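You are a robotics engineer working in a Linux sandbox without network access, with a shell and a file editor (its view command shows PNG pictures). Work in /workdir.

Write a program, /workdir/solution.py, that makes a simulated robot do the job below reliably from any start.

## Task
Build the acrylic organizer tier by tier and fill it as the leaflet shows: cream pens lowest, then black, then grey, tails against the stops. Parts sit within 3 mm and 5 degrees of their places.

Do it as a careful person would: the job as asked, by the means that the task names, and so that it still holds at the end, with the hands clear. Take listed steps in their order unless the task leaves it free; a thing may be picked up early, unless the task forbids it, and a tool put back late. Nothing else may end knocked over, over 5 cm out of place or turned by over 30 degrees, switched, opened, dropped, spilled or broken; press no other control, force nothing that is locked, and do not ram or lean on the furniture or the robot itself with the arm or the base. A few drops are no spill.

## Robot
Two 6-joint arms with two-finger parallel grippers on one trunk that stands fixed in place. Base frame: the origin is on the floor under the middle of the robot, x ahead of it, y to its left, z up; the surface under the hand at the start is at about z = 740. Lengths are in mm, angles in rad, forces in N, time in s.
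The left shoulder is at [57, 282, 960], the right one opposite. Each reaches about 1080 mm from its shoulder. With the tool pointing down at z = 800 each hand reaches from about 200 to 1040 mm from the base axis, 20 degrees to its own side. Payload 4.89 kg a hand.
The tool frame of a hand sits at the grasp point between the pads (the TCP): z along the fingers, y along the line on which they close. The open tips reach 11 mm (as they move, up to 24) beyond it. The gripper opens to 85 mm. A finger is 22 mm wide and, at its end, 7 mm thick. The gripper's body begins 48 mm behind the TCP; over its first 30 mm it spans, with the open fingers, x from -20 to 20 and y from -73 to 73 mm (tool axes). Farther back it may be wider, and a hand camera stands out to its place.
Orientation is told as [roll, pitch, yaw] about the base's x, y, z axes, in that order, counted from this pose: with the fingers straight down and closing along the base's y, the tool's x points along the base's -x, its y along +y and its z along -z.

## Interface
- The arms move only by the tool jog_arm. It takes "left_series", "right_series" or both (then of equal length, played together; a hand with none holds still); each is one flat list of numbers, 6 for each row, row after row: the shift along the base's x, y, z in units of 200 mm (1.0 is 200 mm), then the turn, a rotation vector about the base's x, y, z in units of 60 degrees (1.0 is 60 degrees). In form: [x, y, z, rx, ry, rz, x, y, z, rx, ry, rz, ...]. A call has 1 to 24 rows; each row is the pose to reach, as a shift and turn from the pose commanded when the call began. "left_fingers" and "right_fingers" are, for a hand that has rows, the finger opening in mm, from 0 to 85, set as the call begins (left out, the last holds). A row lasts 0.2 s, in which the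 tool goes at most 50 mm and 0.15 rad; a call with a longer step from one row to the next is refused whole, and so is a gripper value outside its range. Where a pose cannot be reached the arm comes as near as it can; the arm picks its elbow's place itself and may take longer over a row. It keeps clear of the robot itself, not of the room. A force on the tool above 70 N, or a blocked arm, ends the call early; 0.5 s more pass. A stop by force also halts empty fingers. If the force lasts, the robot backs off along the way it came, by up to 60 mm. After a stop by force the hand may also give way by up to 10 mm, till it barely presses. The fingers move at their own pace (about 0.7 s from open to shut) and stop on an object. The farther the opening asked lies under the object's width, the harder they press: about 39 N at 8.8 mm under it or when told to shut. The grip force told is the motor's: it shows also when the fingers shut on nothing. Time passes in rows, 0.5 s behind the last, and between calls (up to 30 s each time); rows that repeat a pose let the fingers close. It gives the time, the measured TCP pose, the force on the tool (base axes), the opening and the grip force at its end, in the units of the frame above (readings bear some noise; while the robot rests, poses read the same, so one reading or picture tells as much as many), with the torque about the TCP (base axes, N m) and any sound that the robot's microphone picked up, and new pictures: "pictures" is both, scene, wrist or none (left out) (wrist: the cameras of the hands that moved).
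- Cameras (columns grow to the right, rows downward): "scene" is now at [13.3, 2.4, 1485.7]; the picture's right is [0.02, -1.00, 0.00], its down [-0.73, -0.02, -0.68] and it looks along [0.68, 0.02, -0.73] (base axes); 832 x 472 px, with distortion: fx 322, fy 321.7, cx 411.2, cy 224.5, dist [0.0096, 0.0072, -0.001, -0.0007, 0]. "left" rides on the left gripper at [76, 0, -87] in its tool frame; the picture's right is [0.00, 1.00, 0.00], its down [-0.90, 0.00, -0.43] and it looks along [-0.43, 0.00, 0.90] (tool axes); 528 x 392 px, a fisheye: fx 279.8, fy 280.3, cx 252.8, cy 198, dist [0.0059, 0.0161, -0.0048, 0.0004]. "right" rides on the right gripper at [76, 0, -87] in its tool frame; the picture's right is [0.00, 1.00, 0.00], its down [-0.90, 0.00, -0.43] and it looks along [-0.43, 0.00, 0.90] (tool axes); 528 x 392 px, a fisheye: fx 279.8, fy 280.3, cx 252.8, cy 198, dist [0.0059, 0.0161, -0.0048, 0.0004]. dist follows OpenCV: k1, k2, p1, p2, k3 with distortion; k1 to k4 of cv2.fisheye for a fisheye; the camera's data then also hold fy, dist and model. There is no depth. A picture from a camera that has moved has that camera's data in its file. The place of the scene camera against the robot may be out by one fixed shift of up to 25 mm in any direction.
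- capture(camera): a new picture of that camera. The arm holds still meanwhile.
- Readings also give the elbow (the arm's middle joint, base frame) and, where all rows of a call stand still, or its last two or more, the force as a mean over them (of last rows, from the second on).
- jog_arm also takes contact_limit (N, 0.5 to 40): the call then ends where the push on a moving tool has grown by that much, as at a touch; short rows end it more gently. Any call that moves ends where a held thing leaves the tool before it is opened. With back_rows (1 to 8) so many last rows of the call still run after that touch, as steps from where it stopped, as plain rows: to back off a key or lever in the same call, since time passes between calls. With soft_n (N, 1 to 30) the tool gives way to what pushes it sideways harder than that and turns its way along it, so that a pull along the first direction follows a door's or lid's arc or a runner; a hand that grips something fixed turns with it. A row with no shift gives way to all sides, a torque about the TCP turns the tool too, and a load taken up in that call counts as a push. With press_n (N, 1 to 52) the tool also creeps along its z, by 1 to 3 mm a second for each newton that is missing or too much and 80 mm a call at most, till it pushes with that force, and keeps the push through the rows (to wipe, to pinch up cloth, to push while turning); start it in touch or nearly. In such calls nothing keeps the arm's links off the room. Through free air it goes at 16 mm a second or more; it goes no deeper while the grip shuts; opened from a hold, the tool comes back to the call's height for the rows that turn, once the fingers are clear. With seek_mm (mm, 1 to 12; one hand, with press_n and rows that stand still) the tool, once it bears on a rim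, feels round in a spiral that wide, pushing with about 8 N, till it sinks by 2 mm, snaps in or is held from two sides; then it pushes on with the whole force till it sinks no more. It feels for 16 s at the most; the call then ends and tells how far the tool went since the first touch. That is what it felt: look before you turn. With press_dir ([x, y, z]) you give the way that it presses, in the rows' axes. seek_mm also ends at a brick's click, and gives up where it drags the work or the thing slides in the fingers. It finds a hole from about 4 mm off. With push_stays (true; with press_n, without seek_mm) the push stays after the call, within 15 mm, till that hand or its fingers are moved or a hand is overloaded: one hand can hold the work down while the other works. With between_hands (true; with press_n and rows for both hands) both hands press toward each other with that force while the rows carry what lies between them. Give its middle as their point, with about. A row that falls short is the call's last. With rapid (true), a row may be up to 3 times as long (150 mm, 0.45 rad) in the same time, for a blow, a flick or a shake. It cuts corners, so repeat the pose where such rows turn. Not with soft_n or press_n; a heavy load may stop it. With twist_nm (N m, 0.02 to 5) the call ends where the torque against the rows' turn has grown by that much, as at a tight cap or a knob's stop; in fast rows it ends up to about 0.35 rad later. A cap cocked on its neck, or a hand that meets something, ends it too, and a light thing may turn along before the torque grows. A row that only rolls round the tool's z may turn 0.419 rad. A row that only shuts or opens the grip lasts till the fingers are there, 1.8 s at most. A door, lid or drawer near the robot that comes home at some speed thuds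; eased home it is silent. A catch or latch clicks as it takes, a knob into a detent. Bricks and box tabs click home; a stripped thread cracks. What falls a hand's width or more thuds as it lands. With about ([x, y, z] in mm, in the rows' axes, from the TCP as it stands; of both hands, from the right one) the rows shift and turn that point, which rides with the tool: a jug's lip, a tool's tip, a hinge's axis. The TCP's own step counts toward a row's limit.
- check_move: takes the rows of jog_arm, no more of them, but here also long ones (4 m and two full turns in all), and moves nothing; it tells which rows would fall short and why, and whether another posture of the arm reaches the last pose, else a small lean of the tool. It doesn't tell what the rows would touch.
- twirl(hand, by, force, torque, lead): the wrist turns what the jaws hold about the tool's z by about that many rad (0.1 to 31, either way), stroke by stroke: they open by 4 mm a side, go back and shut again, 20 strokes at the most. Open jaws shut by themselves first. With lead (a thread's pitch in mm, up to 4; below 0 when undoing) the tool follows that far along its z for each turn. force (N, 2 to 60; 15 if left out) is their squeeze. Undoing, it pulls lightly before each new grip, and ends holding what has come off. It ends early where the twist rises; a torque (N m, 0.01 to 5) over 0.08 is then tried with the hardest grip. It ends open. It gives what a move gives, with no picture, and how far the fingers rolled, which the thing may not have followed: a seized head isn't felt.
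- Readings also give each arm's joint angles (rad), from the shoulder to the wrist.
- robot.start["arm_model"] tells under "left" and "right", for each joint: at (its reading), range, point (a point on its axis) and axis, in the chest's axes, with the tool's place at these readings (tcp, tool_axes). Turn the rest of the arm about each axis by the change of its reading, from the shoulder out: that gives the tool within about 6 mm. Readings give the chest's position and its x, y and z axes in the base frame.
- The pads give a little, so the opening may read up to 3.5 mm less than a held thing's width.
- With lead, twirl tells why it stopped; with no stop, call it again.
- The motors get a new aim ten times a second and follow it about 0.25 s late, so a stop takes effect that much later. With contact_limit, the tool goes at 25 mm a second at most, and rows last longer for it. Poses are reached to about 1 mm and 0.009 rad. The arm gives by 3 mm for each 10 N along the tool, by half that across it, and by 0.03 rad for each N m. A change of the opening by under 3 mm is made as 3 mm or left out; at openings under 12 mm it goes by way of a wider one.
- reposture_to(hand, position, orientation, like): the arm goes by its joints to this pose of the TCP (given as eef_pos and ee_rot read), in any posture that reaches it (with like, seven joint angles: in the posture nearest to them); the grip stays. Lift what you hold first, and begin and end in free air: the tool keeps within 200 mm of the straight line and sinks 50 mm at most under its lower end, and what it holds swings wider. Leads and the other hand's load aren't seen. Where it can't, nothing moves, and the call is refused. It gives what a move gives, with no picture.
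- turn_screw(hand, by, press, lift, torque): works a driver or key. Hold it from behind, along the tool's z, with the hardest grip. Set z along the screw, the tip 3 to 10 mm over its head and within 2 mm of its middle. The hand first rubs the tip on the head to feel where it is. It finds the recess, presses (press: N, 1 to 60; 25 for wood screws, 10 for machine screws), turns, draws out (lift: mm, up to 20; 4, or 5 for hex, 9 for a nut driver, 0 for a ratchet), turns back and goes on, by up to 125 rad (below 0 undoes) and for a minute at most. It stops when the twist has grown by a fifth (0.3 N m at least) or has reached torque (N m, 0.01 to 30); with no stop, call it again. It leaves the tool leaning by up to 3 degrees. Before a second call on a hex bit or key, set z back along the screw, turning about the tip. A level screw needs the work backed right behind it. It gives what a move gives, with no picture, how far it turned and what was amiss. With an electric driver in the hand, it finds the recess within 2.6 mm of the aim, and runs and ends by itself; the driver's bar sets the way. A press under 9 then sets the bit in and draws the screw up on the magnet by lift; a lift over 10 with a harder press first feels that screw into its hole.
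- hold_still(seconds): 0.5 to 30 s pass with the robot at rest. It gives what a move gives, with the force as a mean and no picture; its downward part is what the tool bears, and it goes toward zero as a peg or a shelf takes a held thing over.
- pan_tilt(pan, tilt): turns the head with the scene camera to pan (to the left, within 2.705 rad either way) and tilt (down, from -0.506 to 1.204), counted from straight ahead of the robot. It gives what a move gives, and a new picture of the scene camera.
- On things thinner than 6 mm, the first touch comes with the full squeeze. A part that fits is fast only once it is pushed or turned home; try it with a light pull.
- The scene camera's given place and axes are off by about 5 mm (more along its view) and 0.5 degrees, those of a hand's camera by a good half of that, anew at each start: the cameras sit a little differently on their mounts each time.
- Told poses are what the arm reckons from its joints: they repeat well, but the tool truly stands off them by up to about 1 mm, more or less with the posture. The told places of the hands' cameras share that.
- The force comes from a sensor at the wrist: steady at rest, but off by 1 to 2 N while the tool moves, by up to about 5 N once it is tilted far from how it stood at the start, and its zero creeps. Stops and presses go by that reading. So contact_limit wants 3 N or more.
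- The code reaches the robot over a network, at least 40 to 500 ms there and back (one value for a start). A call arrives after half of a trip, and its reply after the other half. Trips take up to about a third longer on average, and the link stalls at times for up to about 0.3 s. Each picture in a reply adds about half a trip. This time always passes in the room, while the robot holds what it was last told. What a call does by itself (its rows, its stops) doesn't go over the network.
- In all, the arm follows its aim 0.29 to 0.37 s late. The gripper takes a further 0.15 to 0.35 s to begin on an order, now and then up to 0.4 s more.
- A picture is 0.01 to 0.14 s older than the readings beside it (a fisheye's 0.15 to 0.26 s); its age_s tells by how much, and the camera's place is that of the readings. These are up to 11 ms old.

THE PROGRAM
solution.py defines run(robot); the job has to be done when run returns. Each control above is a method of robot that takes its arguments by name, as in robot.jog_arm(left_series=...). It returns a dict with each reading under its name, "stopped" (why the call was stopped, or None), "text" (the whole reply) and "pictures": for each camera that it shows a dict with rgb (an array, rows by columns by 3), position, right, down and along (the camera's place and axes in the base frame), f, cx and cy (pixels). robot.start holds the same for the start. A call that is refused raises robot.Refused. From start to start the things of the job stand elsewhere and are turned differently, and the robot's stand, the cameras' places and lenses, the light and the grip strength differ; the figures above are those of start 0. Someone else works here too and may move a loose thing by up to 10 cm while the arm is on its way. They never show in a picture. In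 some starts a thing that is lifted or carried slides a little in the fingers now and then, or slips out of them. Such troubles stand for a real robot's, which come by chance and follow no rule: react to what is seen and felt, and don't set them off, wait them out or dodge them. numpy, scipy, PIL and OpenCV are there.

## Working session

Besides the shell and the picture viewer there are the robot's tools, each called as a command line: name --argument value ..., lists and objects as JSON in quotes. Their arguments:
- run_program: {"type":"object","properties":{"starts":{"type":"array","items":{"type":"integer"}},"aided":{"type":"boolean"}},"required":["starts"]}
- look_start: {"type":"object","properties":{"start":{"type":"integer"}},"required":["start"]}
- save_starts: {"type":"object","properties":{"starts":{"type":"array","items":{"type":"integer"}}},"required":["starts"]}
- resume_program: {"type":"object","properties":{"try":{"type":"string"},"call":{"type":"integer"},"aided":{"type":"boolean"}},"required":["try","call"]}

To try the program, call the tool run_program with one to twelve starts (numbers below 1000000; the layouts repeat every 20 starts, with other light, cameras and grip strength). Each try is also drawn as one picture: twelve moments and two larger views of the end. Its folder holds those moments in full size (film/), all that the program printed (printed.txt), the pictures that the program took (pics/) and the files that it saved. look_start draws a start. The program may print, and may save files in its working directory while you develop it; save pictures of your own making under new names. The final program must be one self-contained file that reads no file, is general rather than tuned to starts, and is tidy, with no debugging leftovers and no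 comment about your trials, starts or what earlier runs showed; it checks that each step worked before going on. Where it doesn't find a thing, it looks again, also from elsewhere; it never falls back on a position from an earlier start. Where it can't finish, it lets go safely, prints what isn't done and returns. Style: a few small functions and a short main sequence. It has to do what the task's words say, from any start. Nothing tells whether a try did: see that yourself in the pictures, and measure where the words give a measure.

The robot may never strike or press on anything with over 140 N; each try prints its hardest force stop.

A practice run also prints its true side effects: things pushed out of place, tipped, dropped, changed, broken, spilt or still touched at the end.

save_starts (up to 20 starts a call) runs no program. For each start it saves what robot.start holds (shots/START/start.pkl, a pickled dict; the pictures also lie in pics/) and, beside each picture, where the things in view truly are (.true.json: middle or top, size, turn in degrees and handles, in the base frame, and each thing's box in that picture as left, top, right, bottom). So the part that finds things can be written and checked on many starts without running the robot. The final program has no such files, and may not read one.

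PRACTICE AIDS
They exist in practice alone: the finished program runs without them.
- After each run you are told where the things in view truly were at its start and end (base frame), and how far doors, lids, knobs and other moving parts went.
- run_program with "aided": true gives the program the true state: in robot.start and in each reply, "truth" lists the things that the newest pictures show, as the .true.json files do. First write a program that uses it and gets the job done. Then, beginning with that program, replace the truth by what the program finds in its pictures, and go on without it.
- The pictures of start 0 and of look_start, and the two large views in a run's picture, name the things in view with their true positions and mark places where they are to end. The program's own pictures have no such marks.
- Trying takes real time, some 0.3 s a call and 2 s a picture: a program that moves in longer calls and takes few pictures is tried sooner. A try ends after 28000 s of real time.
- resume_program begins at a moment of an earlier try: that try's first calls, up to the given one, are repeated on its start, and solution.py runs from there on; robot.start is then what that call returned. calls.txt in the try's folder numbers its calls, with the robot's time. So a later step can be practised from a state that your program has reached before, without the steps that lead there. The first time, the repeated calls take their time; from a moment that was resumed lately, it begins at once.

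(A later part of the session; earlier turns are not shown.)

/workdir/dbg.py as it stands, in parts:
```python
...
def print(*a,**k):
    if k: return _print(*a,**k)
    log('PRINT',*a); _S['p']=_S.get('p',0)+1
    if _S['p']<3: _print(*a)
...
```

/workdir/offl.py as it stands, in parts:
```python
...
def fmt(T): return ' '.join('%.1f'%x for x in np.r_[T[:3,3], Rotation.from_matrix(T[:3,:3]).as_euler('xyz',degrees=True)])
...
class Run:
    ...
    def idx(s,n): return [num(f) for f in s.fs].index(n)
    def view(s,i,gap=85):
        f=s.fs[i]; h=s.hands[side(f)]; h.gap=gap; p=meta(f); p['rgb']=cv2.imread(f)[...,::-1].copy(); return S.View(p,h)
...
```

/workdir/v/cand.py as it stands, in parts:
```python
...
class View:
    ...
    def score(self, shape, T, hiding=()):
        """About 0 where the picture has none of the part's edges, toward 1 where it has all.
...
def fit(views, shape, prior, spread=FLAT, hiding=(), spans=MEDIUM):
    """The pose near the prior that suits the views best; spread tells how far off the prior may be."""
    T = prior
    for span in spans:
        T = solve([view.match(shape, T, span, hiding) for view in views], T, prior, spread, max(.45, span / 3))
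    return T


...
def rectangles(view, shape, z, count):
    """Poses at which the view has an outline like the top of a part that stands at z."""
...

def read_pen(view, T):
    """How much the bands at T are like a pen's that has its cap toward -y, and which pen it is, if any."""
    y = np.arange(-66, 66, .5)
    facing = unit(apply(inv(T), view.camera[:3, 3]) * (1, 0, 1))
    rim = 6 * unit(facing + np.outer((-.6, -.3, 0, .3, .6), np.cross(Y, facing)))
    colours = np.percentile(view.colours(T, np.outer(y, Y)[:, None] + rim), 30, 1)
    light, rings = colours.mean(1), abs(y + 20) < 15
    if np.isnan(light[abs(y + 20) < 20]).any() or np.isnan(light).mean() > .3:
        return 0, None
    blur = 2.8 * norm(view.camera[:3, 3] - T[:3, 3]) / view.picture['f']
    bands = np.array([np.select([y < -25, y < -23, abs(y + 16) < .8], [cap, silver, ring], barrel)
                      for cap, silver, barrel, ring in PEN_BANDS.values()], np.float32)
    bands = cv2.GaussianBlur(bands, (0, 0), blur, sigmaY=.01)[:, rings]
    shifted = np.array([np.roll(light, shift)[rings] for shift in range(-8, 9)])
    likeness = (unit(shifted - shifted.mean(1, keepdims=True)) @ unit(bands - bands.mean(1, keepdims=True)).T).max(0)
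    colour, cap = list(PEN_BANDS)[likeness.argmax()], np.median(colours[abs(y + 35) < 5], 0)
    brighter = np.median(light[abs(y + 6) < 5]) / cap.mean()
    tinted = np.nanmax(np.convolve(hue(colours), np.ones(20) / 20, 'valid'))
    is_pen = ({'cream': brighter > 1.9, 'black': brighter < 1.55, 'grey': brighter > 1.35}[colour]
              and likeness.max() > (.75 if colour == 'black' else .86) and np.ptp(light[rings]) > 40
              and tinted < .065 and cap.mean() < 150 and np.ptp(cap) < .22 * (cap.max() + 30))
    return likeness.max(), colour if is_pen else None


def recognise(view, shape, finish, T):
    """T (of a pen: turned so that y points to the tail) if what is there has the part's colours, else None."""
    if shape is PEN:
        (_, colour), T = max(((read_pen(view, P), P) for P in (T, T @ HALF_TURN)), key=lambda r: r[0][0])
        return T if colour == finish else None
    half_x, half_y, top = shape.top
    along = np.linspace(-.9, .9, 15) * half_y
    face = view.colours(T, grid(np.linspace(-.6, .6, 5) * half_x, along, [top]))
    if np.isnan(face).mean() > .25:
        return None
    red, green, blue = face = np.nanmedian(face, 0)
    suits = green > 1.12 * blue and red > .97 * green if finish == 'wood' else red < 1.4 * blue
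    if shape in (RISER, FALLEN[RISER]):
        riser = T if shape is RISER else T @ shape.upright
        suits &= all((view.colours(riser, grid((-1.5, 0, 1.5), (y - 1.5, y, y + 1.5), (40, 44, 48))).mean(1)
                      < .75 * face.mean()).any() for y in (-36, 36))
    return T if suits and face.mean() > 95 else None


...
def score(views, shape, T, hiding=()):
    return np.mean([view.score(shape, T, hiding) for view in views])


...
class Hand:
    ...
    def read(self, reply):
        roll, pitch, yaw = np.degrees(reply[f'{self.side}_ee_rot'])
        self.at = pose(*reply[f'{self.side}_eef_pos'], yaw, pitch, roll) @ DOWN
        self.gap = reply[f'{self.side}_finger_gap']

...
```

View /workdir/v/a.png

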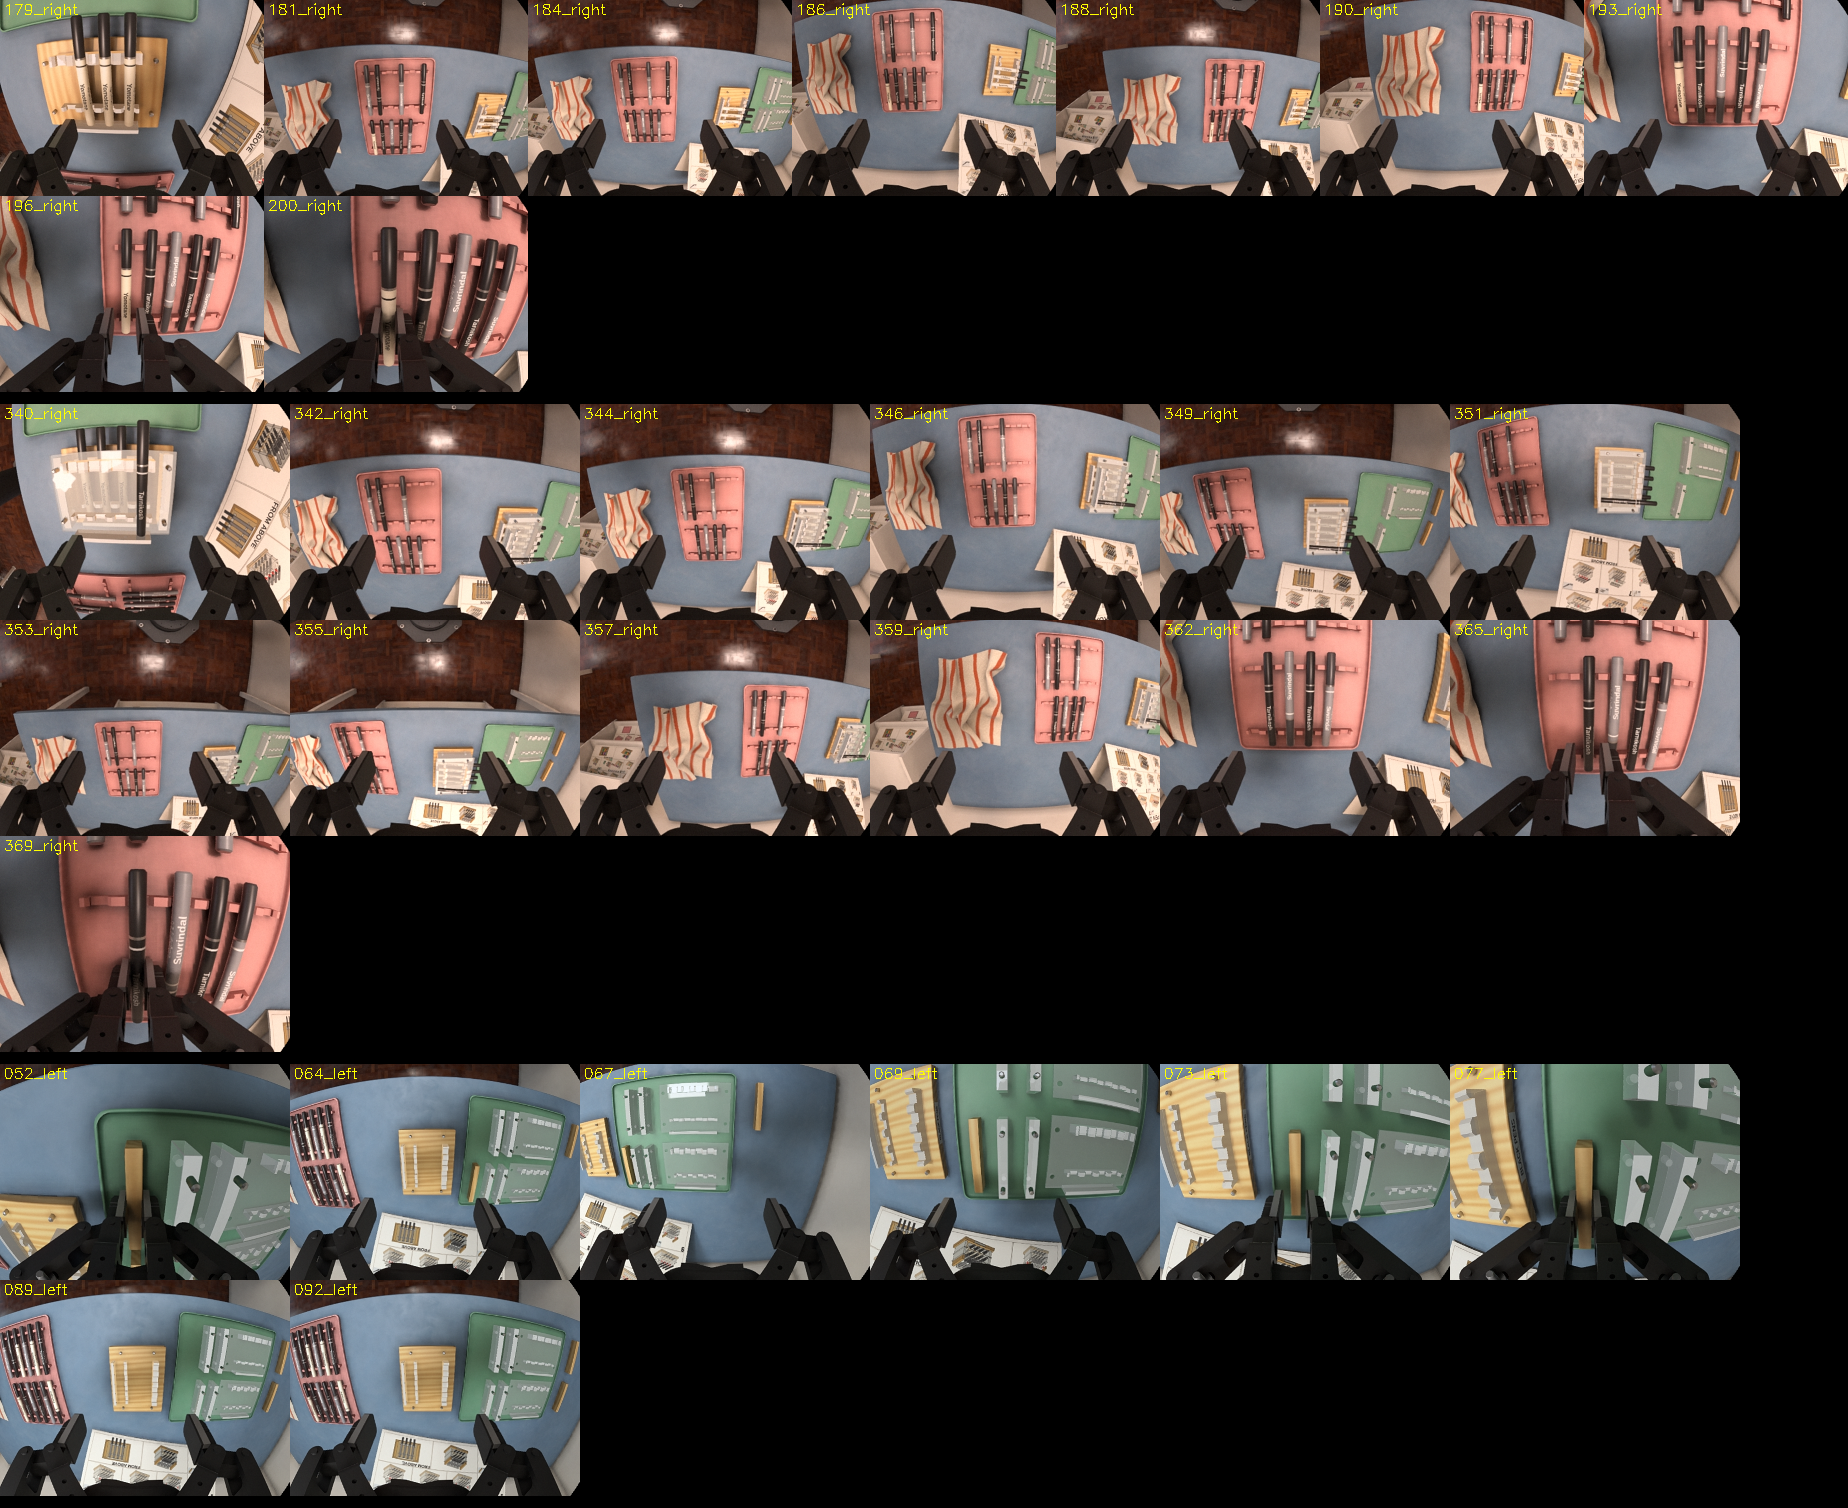

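```bash
cd /workdir && cat > s6.py <<'EOF'
from offl import *
src=open(os.environ['SOL']).read()
f=src[src.index('def read_pen'):src.index('def recognise')].replace("return likeness.max(), colour if is_pen else None","return likeness.max(), (colour, bool(is_pen), 'lk %.2f br %.2f ptp %.0f tint %.3f cap %s capptp %.2f'%(likeness.max(),brighter,np.ptp(light[rings]),tinted,cap.round(),np.ptp(cap)/(cap.max()+30)))").replace('def read_pen','def rp')
exec(f,S.__dict__)
R=Run('runs/'+sys.argv[1])
pens=[(768,-293),(764,-209),(767,-265),(611,-271)]
for n in map(int,sys.argv[2:]):
    v=R.view(R.idx(n)); C=[S.fit([v],S.PEN,T,spans=S.NARROW) for T in S.rectangles(v,S.PEN,756,60)]
    for p in pens:
        c=sorted([T for T in C if norm((T[:2,3]-p)*(.3,1))<5],key=lambda T:-v.score(S.PEN,T))[:1]
        for T in c: print(n,p,fmt(T)[:14],round(v.score(S.PEN,T),2),max((S.rp(v,P) for P in (T,T@S.HALF_TURN)),key=lambda r:r[0])[1])
        if not c: print(n,p,'none')
EOF
SOL=v/cand.py python3 s6.py 033_start8000 181 186 342 346 359
```

```text
181 (768, -293) 775.1 -293.5 7 0.46 ('cream', False, 'lk 0.91 br 4.73 ptp 178 tint 0.079 cap [59. 43. 37.] capptp 0.25')
181 (764, -209) 765.8 -209.0 7 0.61 ('black', True, 'lk 0.95 br 1.06 ptp 69 tint 0.061 cap [58. 43. 40.] capptp 0.21')
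181 (767, -265) 768.2 -265.1 7 0.61 ('black', False, 'lk 0.96 br 1.07 ptp 70 tint 0.062 cap [58. 42. 37.] capptp 0.24')
181 (611, -271) 609.9 -273.3 7 0.8 ('black', False, 'lk 0.96 br 0.94 ptp 85 tint 0.056 cap [54. 40. 35.] capptp 0.22')
186 (768, -293) 769.1 -294.1 7 0.66 ('cream', False, 'lk 0.98 br 4.47 ptp 152 tint 0.060 cap [49. 34. 30.] capptp 0.23')
186 (764, -209) 764.6 -209.7 7 0.71 ('black', False, 'lk 0.90 br 0.93 ptp 82 tint 0.059 cap [56. 40. 36.] capptp 0.23')
186 (767, -265) 766.0 -265.6 7 0.74 ('black', False, 'lk 0.91 br 0.97 ptp 68 tint 0.057 cap [49. 34. 30.] capptp 0.24')
186 (611, -271) 611.5 -273.6 7 0.85 ('black', False, 'lk 0.94 br 1.20 ptp 100 tint 0.059 cap [50. 36. 32.] capptp 0.23')
342 (768, -293) none
342 (764, -209) 766.1 -209.1 7 0.62 ('black', False, 'lk 0.97 br 1.01 ptp 66 tint 0.070 cap [62. 46. 41.] capptp 0.23')
342 (767, -265) 768.7 -265.0 7 0.59 ('black', False, 'lk 0.95 br 1.03 ptp 76 tint 0.077 cap [63. 44. 39.] capptp 0.26')
342 (611, -271) 610.5 -273.3 7 0.77 ('black', False, 'lk 0.94 br 1.04 ptp 110 tint 0.061 cap [56. 42. 37.] capptp 0.22')
346 (768, -293) none
346 (764, -209) 763.5 -209.8 7 0.76 ('black', False, 'lk 0.91 br 0.89 ptp 99 tint 0.063 cap [62. 46. 40.] capptp 0.24')
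346 (767, -265) 765.7 -265.8 7 0.74 ('black', False, 'lk 0.92 br 0.95 ptp 85 tint 0.066 cap [54. 37. 32.] capptp 0.27')
346 (611, -271) 611.6 -273.7 7 0.85 ('black', False, 'lk 0.92 br 1.17 ptp 105 tint 0.069 cap [56. 41. 37.] capptp 0.21')
359 (768, -293) none
359 (764, -209) 762.8 -209.3 7 0.71 ('black', False, 'lk 0.89 br 0.95 ptp 95 tint 0.072 cap [67. 51. 48.] capptp 0.20')
359 (767, -265) 765.2 -265.4 7 0.71 ('black', True, 'lk 0.89 br 0.93 ptp 139 tint 0.055 cap [69. 52. 48.] capptp 0.21')
359 (611, -271) 610.5 -273.7 7 0.8 ('black', True, 'lk 0.92 br 1.10 ptp 101 tint 0.060 cap [64. 49. 45.] capptp 0.20')
```

```bash
cd /workdir && md5sum solution.py v/cand.py src_033_solution.py && wc -l solution.py src/*.py && cat mk.sh && ls runs | tail -20
```

```text
0999b8f4ba289fda2cae2bda935ee22e  solution.py
0999b8f4ba289fda2cae2bda935ee22e  v/cand.py
0999b8f4ba289fda2cae2bda935ee22e  src_033_solution.py
  1114 solution.py
    87 src/a_geometry.py
    96 src/b_parts.py
   318 src/c_vision.py
   105 src/d_hand.py
   508 src/e_job.py
  2228 total
#!/bin/sh
cd /workdir
if [ "$1" = final ]; then cat src/[a-z]_*.py > solution.py; else cat src/[a-z]_*.py dbg.py $1 > solution.py; fi
python3 -c "import ast;ast.parse(open('solution.py').read())" && wc -l solution.py
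031_start4012
031_start4017
031_start5007
031_start7023
032_start7045
032_start7047
032_start7057
032_start7059
033_start8000
033_start8001
033_start8002
033_start8003
033_start8004
033_start8005
033_start8006
033_start8007
033_start8008
033_start8009
033_start8010
033_start8011
```

```bash
cd /workdir && sed -n 1,420p solution.py
```

```text
"""Builds the three-tier acrylic pen organizer and fills it as the leaflet shows.

Poses are 4x4 matrices, lengths mm, angles degrees. The parts are found and measured
by fitting their edges to the pictures of the hand cameras.
"""
from collections import Counter
from dataclasses import dataclass, replace
from itertools import product

import cv2
import numpy as np
from numpy.linalg import inv, norm
from scipy.spatial.transform import Rotation


# ---------------------------------------------------------------- geometry

def pose(x=0., y=0., z=0., yaw=0., pitch=0., roll=0.):
    T = np.eye(4)
    T[:3, :3] = Rotation.from_euler('xyz', [roll, pitch, yaw], degrees=True).as_matrix()
    T[:3, 3] = x, y, z
    return T


def from_vector(v):
    """The pose given by a shift and a rotation vector (rad)."""
    T = pose(*v[:3])
    T[:3, :3] = Rotation.from_rotvec(v[3:]).as_matrix()
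    return T


def to_vector(T):
    return np.r_[T[:3, 3], Rotation.from_matrix(T[:3, :3]).as_rotvec()]


def apply(T, points):
    return points @ T[:3, :3].T + T[:3, 3]


def unit(v):
    return v / (norm(v, axis=-1, keepdims=True) + 1e-9)


def wrap(angle):
    return (angle + 180) % 360 - 180


def yaw_of(T):
    return np.degrees(np.arctan2(-T[0, 1], T[1, 1]))


def tilt_of(T):
    return np.degrees(np.arccos(min(1, T[2, 2])))


def level(T):
    """T with its tilt taken out."""
    return pose(*T[:3, 3], yaw_of(T))


def raised(T, by):
    return pose(z=by) @ T


def backed(T, by):
    """The tool's pose T, drawn back along the fingers."""
    return T @ pose(z=-by)


def at_height(T, z):
    return raised(T, z - T[2, 3])


def apart(A, B):
    """Distance and angle between two poses."""
    v = to_vector(inv(A) @ B)
    return norm(v[:3]), np.degrees(norm(v[3:]))


def grid(*axes):
    return np.stack(np.meshgrid(*axes, indexing='ij'), -1).reshape(-1, len(axes)).astype(float)


SAME, HALF_TURN, DOWN = pose(), pose(yaw=180), pose(pitch=180)
X, Y, Z = np.eye(3)


# ---------------------------------------------------------------- the parts
# A part's origin is the middle of its underside (of a pen: of its axis); y points to
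# the stop wall or the pen's tail. An edge sample holds its place, its direction, the
# normals of the two faces that meet there and, on the side of a rod, the rod's radius.

TABLE, BOARD, TIER, PLATE = 740, 18, 42, 4
NOTCHES, SIDES = (-39, -13, 13, 39), (-70, 70)


def line(a, b, n1=0 * X, n2=0 * X, radius=0):
    length = norm(b - a)
    steps = np.linspace(1.5, length - 1.5, max(2, int(length / 2.5))) if length > 4 else []
    return [np.r_[a + unit(b - a) * s, unit(b - a), n1, n2, radius] for s in steps]


def rod(a, b, radius, rim):
    """A cylinder whose ends are rounded off by rim."""
    axis = unit(b - a)
    around = [np.cos(t) * X + np.sin(t) * np.cross(axis, X) for t in np.radians(range(0, 360, 20))]
    ends = [np.r_[end + n * (radius - rim), np.cross(n, axis), n, out, 0]
            for end, out in ((a, -axis), (b, axis)) for n in around]
    return line(a, b, radius=radius) + line(a, b, radius=-radius) + ends


def prism(outline, y0, y1):
    """An outline in x and z, drawn out along y."""
    a = np.array([(x, y0, z) for x, z in outline], float)
    b, depth = np.roll(a, -1, 0), (y1 - y0) * Y
    n = unit(np.cross(Y, b - a))
    return [sample for i in range(len(a)) for sample in line(a[i], b[i], n[i], -Y)
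            + line(a[i] + depth, b[i] + depth, n[i], Y) + line(a[i], a[i] + depth, n[i], n[i - 1])]


def block(x, y0, y1, z0, z1):
    return prism([(-x, z0), (x, z0), (x, z1), (-x, z1)], y0, y1)


def comb(y0, y1, z, floor):
    notch = [(9.5, 8), (6.5, 5), (6.5, 0), (-6.5, 0), (-6.5, 5), (-9.5, 8)]
    teeth = [(x + dx, z + floor + dz) for x in NOTCHES[::-1] for dx, dz in notch]
    return prism([(-52, z), (52, z), (52, z + floor + 8), *teeth, (-52, z + floor + 8)], y0, y1)


def pins(x, z0, z1):
    return [s for y in (-36, 36) for s in rod(np.array([x, y, z0]), np.array([x, y, z1]), 3, .3)]


def deck(x, y, z):
    """Edges and boxes of a plate that bears the two combs and the stop wall."""
    plate = [sample for sample in block(x, -y, y, 0, z) if sample[2] > z - .1]
    edges = plate + comb(-46.1, -34.1, z, 15) + comb(22.9, 28.9, z, 5.9) + block(52, 50, 56, z, z + 21.9)
    walls = (-46, -34, 15), (23, 29, 6), (50, 56, 22)
    return np.array(edges), [((-52, y0, z), (52, y1, z + height)) for y0, y1, height in walls]


def bar(height, extra=()):
    return np.array([*block(6, -52, 52, 0, height), *extra]), [((-6, -52, 0), (6, 52, height))]


@dataclass(eq=False)
class Shape:
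    name: str
    edges: np.ndarray
    boxes: list = ()            # solid stuff, which hides what lies behind it
    top: tuple = ()             # half width, half length and height of the outline from above
    grips: list = ()            # places for the TCP; the fingers close along their y
    spare: float = 3.5          # how far short of those places the fingers may stop
    width: float = 12           # what the fingers close on
    upright: np.ndarray = None  # of a bar that lies on its side: the bar's own frame

    @property
    def slim(self):
        return self.top[0] < 10

    def edges_at(self, T):
        directions = self.edges[:, 3:12].reshape(-1, 3, 3) @ T[:3, :3].T
        return np.c_[apply(T, self.edges[:, :3]), directions.reshape(-1, 9), self.edges[:, 12]]


def on_its_side(bar):
    """The shape of a riser or rail that has fallen over, its top toward x."""
    half = bar.top[2] / 2
    T = pose(-half, 0, 6, pitch=90)
    return Shape(f'fallen {bar.name}', bar.edges_at(T), [((-half, -52, 0), (half, 52, 12))], (half, 52, 12),
                 [pose(0, y, 25, 90) for y in (-21, 21)], 6, 2 * half, T)


BASE = Shape('base', *deck(83.6, 62.9, 17.3), (83.6, 62.9, 17.3))
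REST = Shape('pen rest', *deck(79, 56, 3.1), (79, 56, 3.1), [pose(0, -40.1, 29.4)])
RISER = Shape('riser', *bar(37.5, pins(0, 37.5, 49)), (6, 52, 37.5), [pose(0, 0, 29, 90)], 20)
RAIL = Shape('rail', *bar(23.5), (6, 52, 23.5), [pose(0, 0, 29, 90)], 8.5)
PEN = Shape('pen', np.array(rod(-68.8 * Y, 68.8 * Y, 5.9, .5)), [((-4, -69, -4), (4, 69, 4))],
            (6, 69, 0), [pose(0, 8, 18, 90)])
FALLEN = {shape: on_its_side(shape) for shape in (RISER, RAIL)}


# ---------------------------------------------------------------- vision

def sample(image, uv):
    flat = uv.astype(np.float32).reshape(len(uv), -1, 2)
    return cv2.remap(image, flat, None, cv2.INTER_CUBIC).reshape(*uv.shape[:-1], -1)


def gradients(image):
    smooth = cv2.GaussianBlur(image.astype(np.float32), (0, 0), .6)
    return [cv2.Scharr(smooth, -1, *d) / 32 for d in ((1, 0), (0, 1))]


def tip_reach(gap):
    """How far the finger tips stand beyond the TCP at this opening."""
    return np.sqrt(57.15 ** 2 - (gap / 2 - 5) ** 2) - 32.75


def hand_boxes(gap):
    """The fingers, their links and the gripper's body, in the tool frame."""
    inner, tip = gap / 2, tip_reach(gap)
    finger = [((-12, inner - 1, tip - 40), (12, inner + 11, tip + 1)),
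              ((-15, inner + 1, tip - 55), (15, inner + 32, tip - 37)),
              ((-20, inner, -85), (20, max(66, inner + 32), tip - 55))]
    body = (-32, -38, -90), (32, 38, -64)
    return [body] + [np.sort(np.multiply(box, (1, side, 1)), 0) for box in finger for side in (1, -1)]


def camera_pose(picture):
    return np.r_[np.column_stack([picture[k] for k in ('right', 'down', 'along', 'position')]), [[0, 0, 0, 1]]]


class View:
    """A picture of a hand's camera."""

    def __init__(self, picture, hand):
        self.picture, self.hand, self.told = picture, hand, camera_pose(picture)
        self.image = (picture['rgb'] * hand.gain).astype(np.float32)
        self.gx, self.gy = gradients(self.image)
        self.grain = 1.5 + 1.5 * np.median(norm(self.gx, axis=2))
        self.glare = ((cv2.erode(picture['rgb'].mean(2), np.ones((5, 5))) - 228) / 15).clip(0, .85)
        self.tool = self.told @ inv(hand.bracket)
        self.free = np.pad(np.ones(np.subtract(self.image.shape[:2], 8), np.uint8), 4)
        for low, high in hand_boxes(hand.gap):
            corners = self.project(self.tool, grid(*np.linspace(low, high, 3).T))
            cv2.fillConvexPoly(self.free, cv2.convexHull(corners.astype(np.int32)), 0)

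    @property
    def camera(self):
        return self.told @ self.hand.correction

    def pixels(self, q):
        """Where the fisheye shows points that are given in its own frame."""
        p, r = self.picture, norm(q[..., :2], axis=-1) + 1e-9
        angle = np.arctan2(r, q[..., 2])
        scale = angle * np.polyval([*p['dist'][::-1], 1], np.minimum(angle, 1.3) ** 2) / r
        return q[..., :2] * scale[..., None] * [p['f'], p['fy']] + [p['cx'], p['cy']]

    def project(self, T, points):
        return self.pixels(apply(inv(self.camera) @ T, points))

    def shows(self, uv):
        u, v = np.moveaxis(np.clip(uv, 0, np.subtract(self.free.shape[::-1], 1)).astype(int), -1, 0)
        return self.free[v, u] > 0

    def colours(self, T, points):
        """The colours at these points of a part; nan where the picture doesn't show them."""
        uv = self.project(T, points)
        return np.where(self.shows(uv)[..., None], sample(self.image, uv).clip(1), np.nan)

    def outline(self, shape, T, hiding):
        """The edge points of a part that can be seen, their pixels and their normals there."""
        p, d, n1, n2, radius = np.split(shape.edges, [3, 6, 9, 12], 1)
        eye = self.camera[:3, 3]
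        sight = unit(apply(inv(T), eye) - p)
        p = p + unit(np.cross(d, sight)) * radius
        uv = self.project(T, p)
        along = self.project(T, p + .5 * d) - uv
        seen = (np.maximum((sight * n1).sum(1), (sight * n2).sum(1)) > .1) | (radius[:, 0] != 0)
        seen &= self.shows(uv) & (norm(along, axis=1) > .1) & ~hidden(eye, apply(T, p), [(shape, T), *hiding])
        return p[seen], uv[seen], unit(along[seen])[:, ::-1] * [1, -1], abs(d[seen, 1]) > .98

    def contrast(self, uv, normal):
        """Squared colour gradient across and along lines with these normals."""
        gx, gy, nx, ny = sample(self.gx, uv), sample(self.gy, uv), normal[..., :1], normal[..., 1:]
        return ((gx * nx + gy * ny) ** 2).sum(-1), ((gy * nx - gx * ny) ** 2).sum(-1)

    def match(self, shape, T, span, hiding=()):
        """For each edge point, the picture's edge within span pixels: place, normal and weight."""
        p, uv, normal, _ = self.outline(shape, T, hiding)
        if not len(p):
            return self, p, uv, normal, np.zeros(0)
        steps = np.arange(-span, span + .01, .25)
        across, along = self.contrast(uv[:, None] + steps[:, None] * normal[:, None], normal[:, None])
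        left, middle, right = across[:, :-2], across[:, 1:-1], across[:, 2:]
        peak = (middle - along[:, 1:-1]).clip(0) * (middle > left) * (middle >= right)
        best = np.arange(len(p)), (peak ** .25 * np.exp(-.5 * (steps[1:-1] / span) ** 2)).argmax(1)
        fine = (left - right)[best] / np.minimum((left - 2 * middle + right)[best], -1e-6)
        shift = steps[best[1] + 1] + .125 * fine.clip(-1, 1)
        return self, p, uv + normal * shift[:, None], normal, peak[best] / (peak[best] + 2 * self.grain ** 2)

    def score(self, shape, T, hiding=()):
        """About 0 where the picture has none of the part's edges, toward 1 where it has all.

        Where the picture is burnt out, a missing edge tells little.
        """
        p, uv, normal, lengthwise = self.outline(shape, T, hiding)
        if len(p) < 12:
            return 0.
        across, along = self.contrast(uv, normal)
        agree = (across - along) / (across + along + self.grain ** 2)
        telling = 1 - sample(self.glare, uv)[:, 0]
        means = [agree[k] @ telling[k] / (telling[k].sum() + 2) for k in (lengthwise, ~lengthwise)]
        return float(np.sqrt(np.maximum(means, 0).prod()))


def hidden(eye, points, parts):
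    behind = np.zeros(len(points), bool)
    for shape, T in parts:
        origin = apply(inv(T), eye)
        ray = apply(inv(T), points) - origin + 1e-9
        for low, high in shape.boxes:
            a, b = (np.add(low, .4) - origin) / ray, (np.subtract(high, .4) - origin) / ray
            enter, leave = np.minimum(a, b).max(1), np.maximum(a, b).min(1)
            behind |= (enter < leave) & (enter < .99) & (leave > 0)
    return behind


def solve(matches, T, prior, spread, tolerance, calibrate=False):
    """Moves T (and, to calibrate, the camera on its mount) so that the matched edges meet."""
    hand, count = matches[0][0].hand, 12 if calibrate else 6
    stiffness = np.r_[spread[:3], np.radians(spread[3:]), 6, 6, 6, .015, .015, .015] ** -2.
    for _ in range(3):
        H = np.diag(stiffness)
        rhs = -stiffness * np.r_[to_vector(inv(prior) @ T), to_vector(hand.correction)]
        for view, p, uv, normal, weight in matches:
            C = inv(view.camera) @ T
            q = apply(C, p)
            at = view.pixels(q)
            slope = np.stack([((view.pixels(q + e / 100) - at) * normal).sum(1) * 100 for e in (X, Y, Z)], 1)
            error, local = ((uv - at) * normal).sum(1), slope @ C[:3, :3]
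            J = np.c_[local, np.cross(p, local), -slope, -np.cross(q, slope)]
            weight = weight / (1 + (error / tolerance) ** 2) ** 2
            H, rhs = H + (J.T * weight) @ J, rhs + J.T @ (weight * error)
        step = np.linalg.solve(H[:count, :count], rhs[:count])
        T = T @ from_vector(step[:6])
        if calibrate:
            hand.correction = hand.correction @ from_vector(step[6:])
    return T


FLAT, ANYHOW = (9, 9, .05, .02, .02, 5), (30, 30, 30, 25, 25, 15)
NARROW, MEDIUM, WIDE = (3, 2, 1.5), (5, 3, 2, 1.5), (10, 7, 5, 3, 2, 1.5)
SLOPES = 0, -8, 8


def fit(views, shape, prior, spread=FLAT, hiding=(), spans=MEDIUM):
    """The pose near the prior that suits the views best; spread tells how far off the prior may be."""
    T = prior
    for span in spans:
        T = solve([view.match(shape, T, span, hiding) for view in views], T, prior, spread, max(.45, span / 3))
    return T


def hue(colours):
    """How pink or green the colours are: the trays are, the parts are not."""
    return abs(colours @ (1, -2, 1)) / (colours.sum(-1) + 60)


def edge_map(view, z, middle, axis):
    """The view laid flat at height z; for each place the doubled direction of its edge, and its hue."""
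    uv = view.project(pose(*middle, z), grid(axis, axis, [0])).reshape(len(axis), len(axis), 2)
    flat = sample(view.image, uv).clip(0)
    gx, gy = gradients(flat)
    turn = ((gy + 1j * gx) ** 2).sum(2) / ((gx ** 2 + gy ** 2).sum(2) + view.grain ** 2)
    features = np.dstack([turn.real, turn.imag, np.minimum(hue(flat) / .08, 1)]) * view.shows(uv)[..., None]
    return cv2.GaussianBlur(features.astype(np.float32), (0, 0), .7)


def template(shape, yaw, step):
    """What the edge map holds around the top of a part that is turned to yaw."""
    half_x, half_y, _ = shape.top
    along, across = np.arange(-half_y, half_y, .5), np.arange(-half_x, half_x, .25)
    sides, ends = grid((-half_x, half_x), along, [0]), grid(across, (-half_y, half_y), [0])
    inside = grid((-3, 0, 3), along, [0])
    around = np.r_[sides + 3 * X * np.sign(sides), ends + 3 * Y * np.sign(ends)]
    edge, tint = pose(yaw=2 * yaw)[:3, 0] / len(around), .5 * shape.slim * Z
    margin = int(np.hypot(half_x + 3, half_y + 3) / step) + 2
    weights = np.zeros((2 * margin + 1, 2 * margin + 1, 3), np.float32)
    for points, weight in ((sides, edge), (ends, -edge), (inside, -tint / len(inside)), (around, tint / len(around))):
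        i, j, _ = np.rint(apply(pose(yaw=yaw), points) / step + margin).astype(int).T
        np.add.at(weights, (i, j), weight)
    return weights


def rectangles(view, shape, z, count):
    """Poses at which the view has an outline like the top of a part that stands at z."""
    height = view.camera[2, 3] - z - shape.top[2]
    step = max(1 if shape.slim else 2, height / 220)
    middle = view.camera[:2, 3] + view.camera[:2, 2] * height * .6
    axis = np.arange(-1.15 * height - 60, 1.15 * height + 60, step)
    features = edge_map(view, z + shape.top[2], middle, axis)
    best, best_yaw = np.zeros((2, len(axis), len(axis)))
    for yaw in np.arange(0, 180, 2.5):
        weights = template(shape, yaw, step)
        padded = cv2.copyMakeBorder(features, *[len(weights) // 2] * 4, cv2.BORDER_CONSTANT)
        response = cv2.matchTemplate(padded, weights, cv2.TM_CCORR)
        best, best_yaw = np.maximum(best, response), np.where(response > best, yaw, best_yaw)
    peaks = np.argwhere((best == cv2.dilate(best, np.ones((7, 7)))) & (best > .22))
    peaks = sorted(map(tuple, peaks), key=lambda k: -best[k])
    return [pose(*(middle + axis[list(k)]), z, best_yaw[k]) for k in peaks[:count]]


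# Brightness of a pen's cap, its silver ring, its barrel and its second ring.
PEN_BANDS = {'cream': (45, 125, 195, 40), 'black': (45, 135, 45, 215), 'grey': (60, 115, 122, 220)}


def read_pen(view, T):
    """How much the bands at T are like a pen's that has its cap toward -y, and which pen it is, if any."""
    y = np.arange(-66, 66, .5)
    facing = unit(apply(inv(T), view.camera[:3, 3]) * (1, 0, 1))
    rim = 6 * unit(facing + np.outer((-.6, -.3, 0, .3, .6), np.cross(Y, facing)))
    colours = np.percentile(view.colours(T, np.outer(y, Y)[:, None] + rim), 30, 1)
    light, rings = colours.mean(1), abs(y + 20) < 15
    if np.isnan(light[abs(y + 20) < 20]).any() or np.isnan(light).mean() > .3:
        return 0, None
    blur = 2.8 * norm(view.camera[:3, 3] - T[:3, 3]) / view.picture['f']
    bands = np.array([np.select([y < -25, y < -23, abs(y + 16) < .8], [cap, silver, ring], barrel)
                      for cap, silver, barrel, ring in PEN_BANDS.values()], np.float32)
    bands = cv2.GaussianBlur(bands, (0, 0), blur, sigmaY=.01)[:, rings]
    shifted = np.array([np.roll(light, shift)[rings] for shift in range(-8, 9)])
    likeness = (unit(shifted - shifted.mean(1, keepdims=True)) @ unit(bands - bands.mean(1, keepdims=True)).T).max(0)
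    colour, cap = list(PEN_BANDS)[likeness.argmax()], np.median(colours[abs(y + 35) < 5], 0)
    brighter = np.median(light[abs(y + 6) < 5]) / cap.mean()
    tinted = np.nanmax(np.convolve(hue(colours), np.ones(20) / 20, 'valid'))
    is_pen = ({'cream': brighter > 1.9, 'black': brighter < 1.55, 'grey': brighter > 1.35}[colour]
              and likeness.max() > (.75 if colour == 'black' else .86) and np.ptp(light[rings]) > 40
              and tinted < .065 and cap.mean() < 150 and np.ptp(cap) < .22 * (cap.max() + 30))
```

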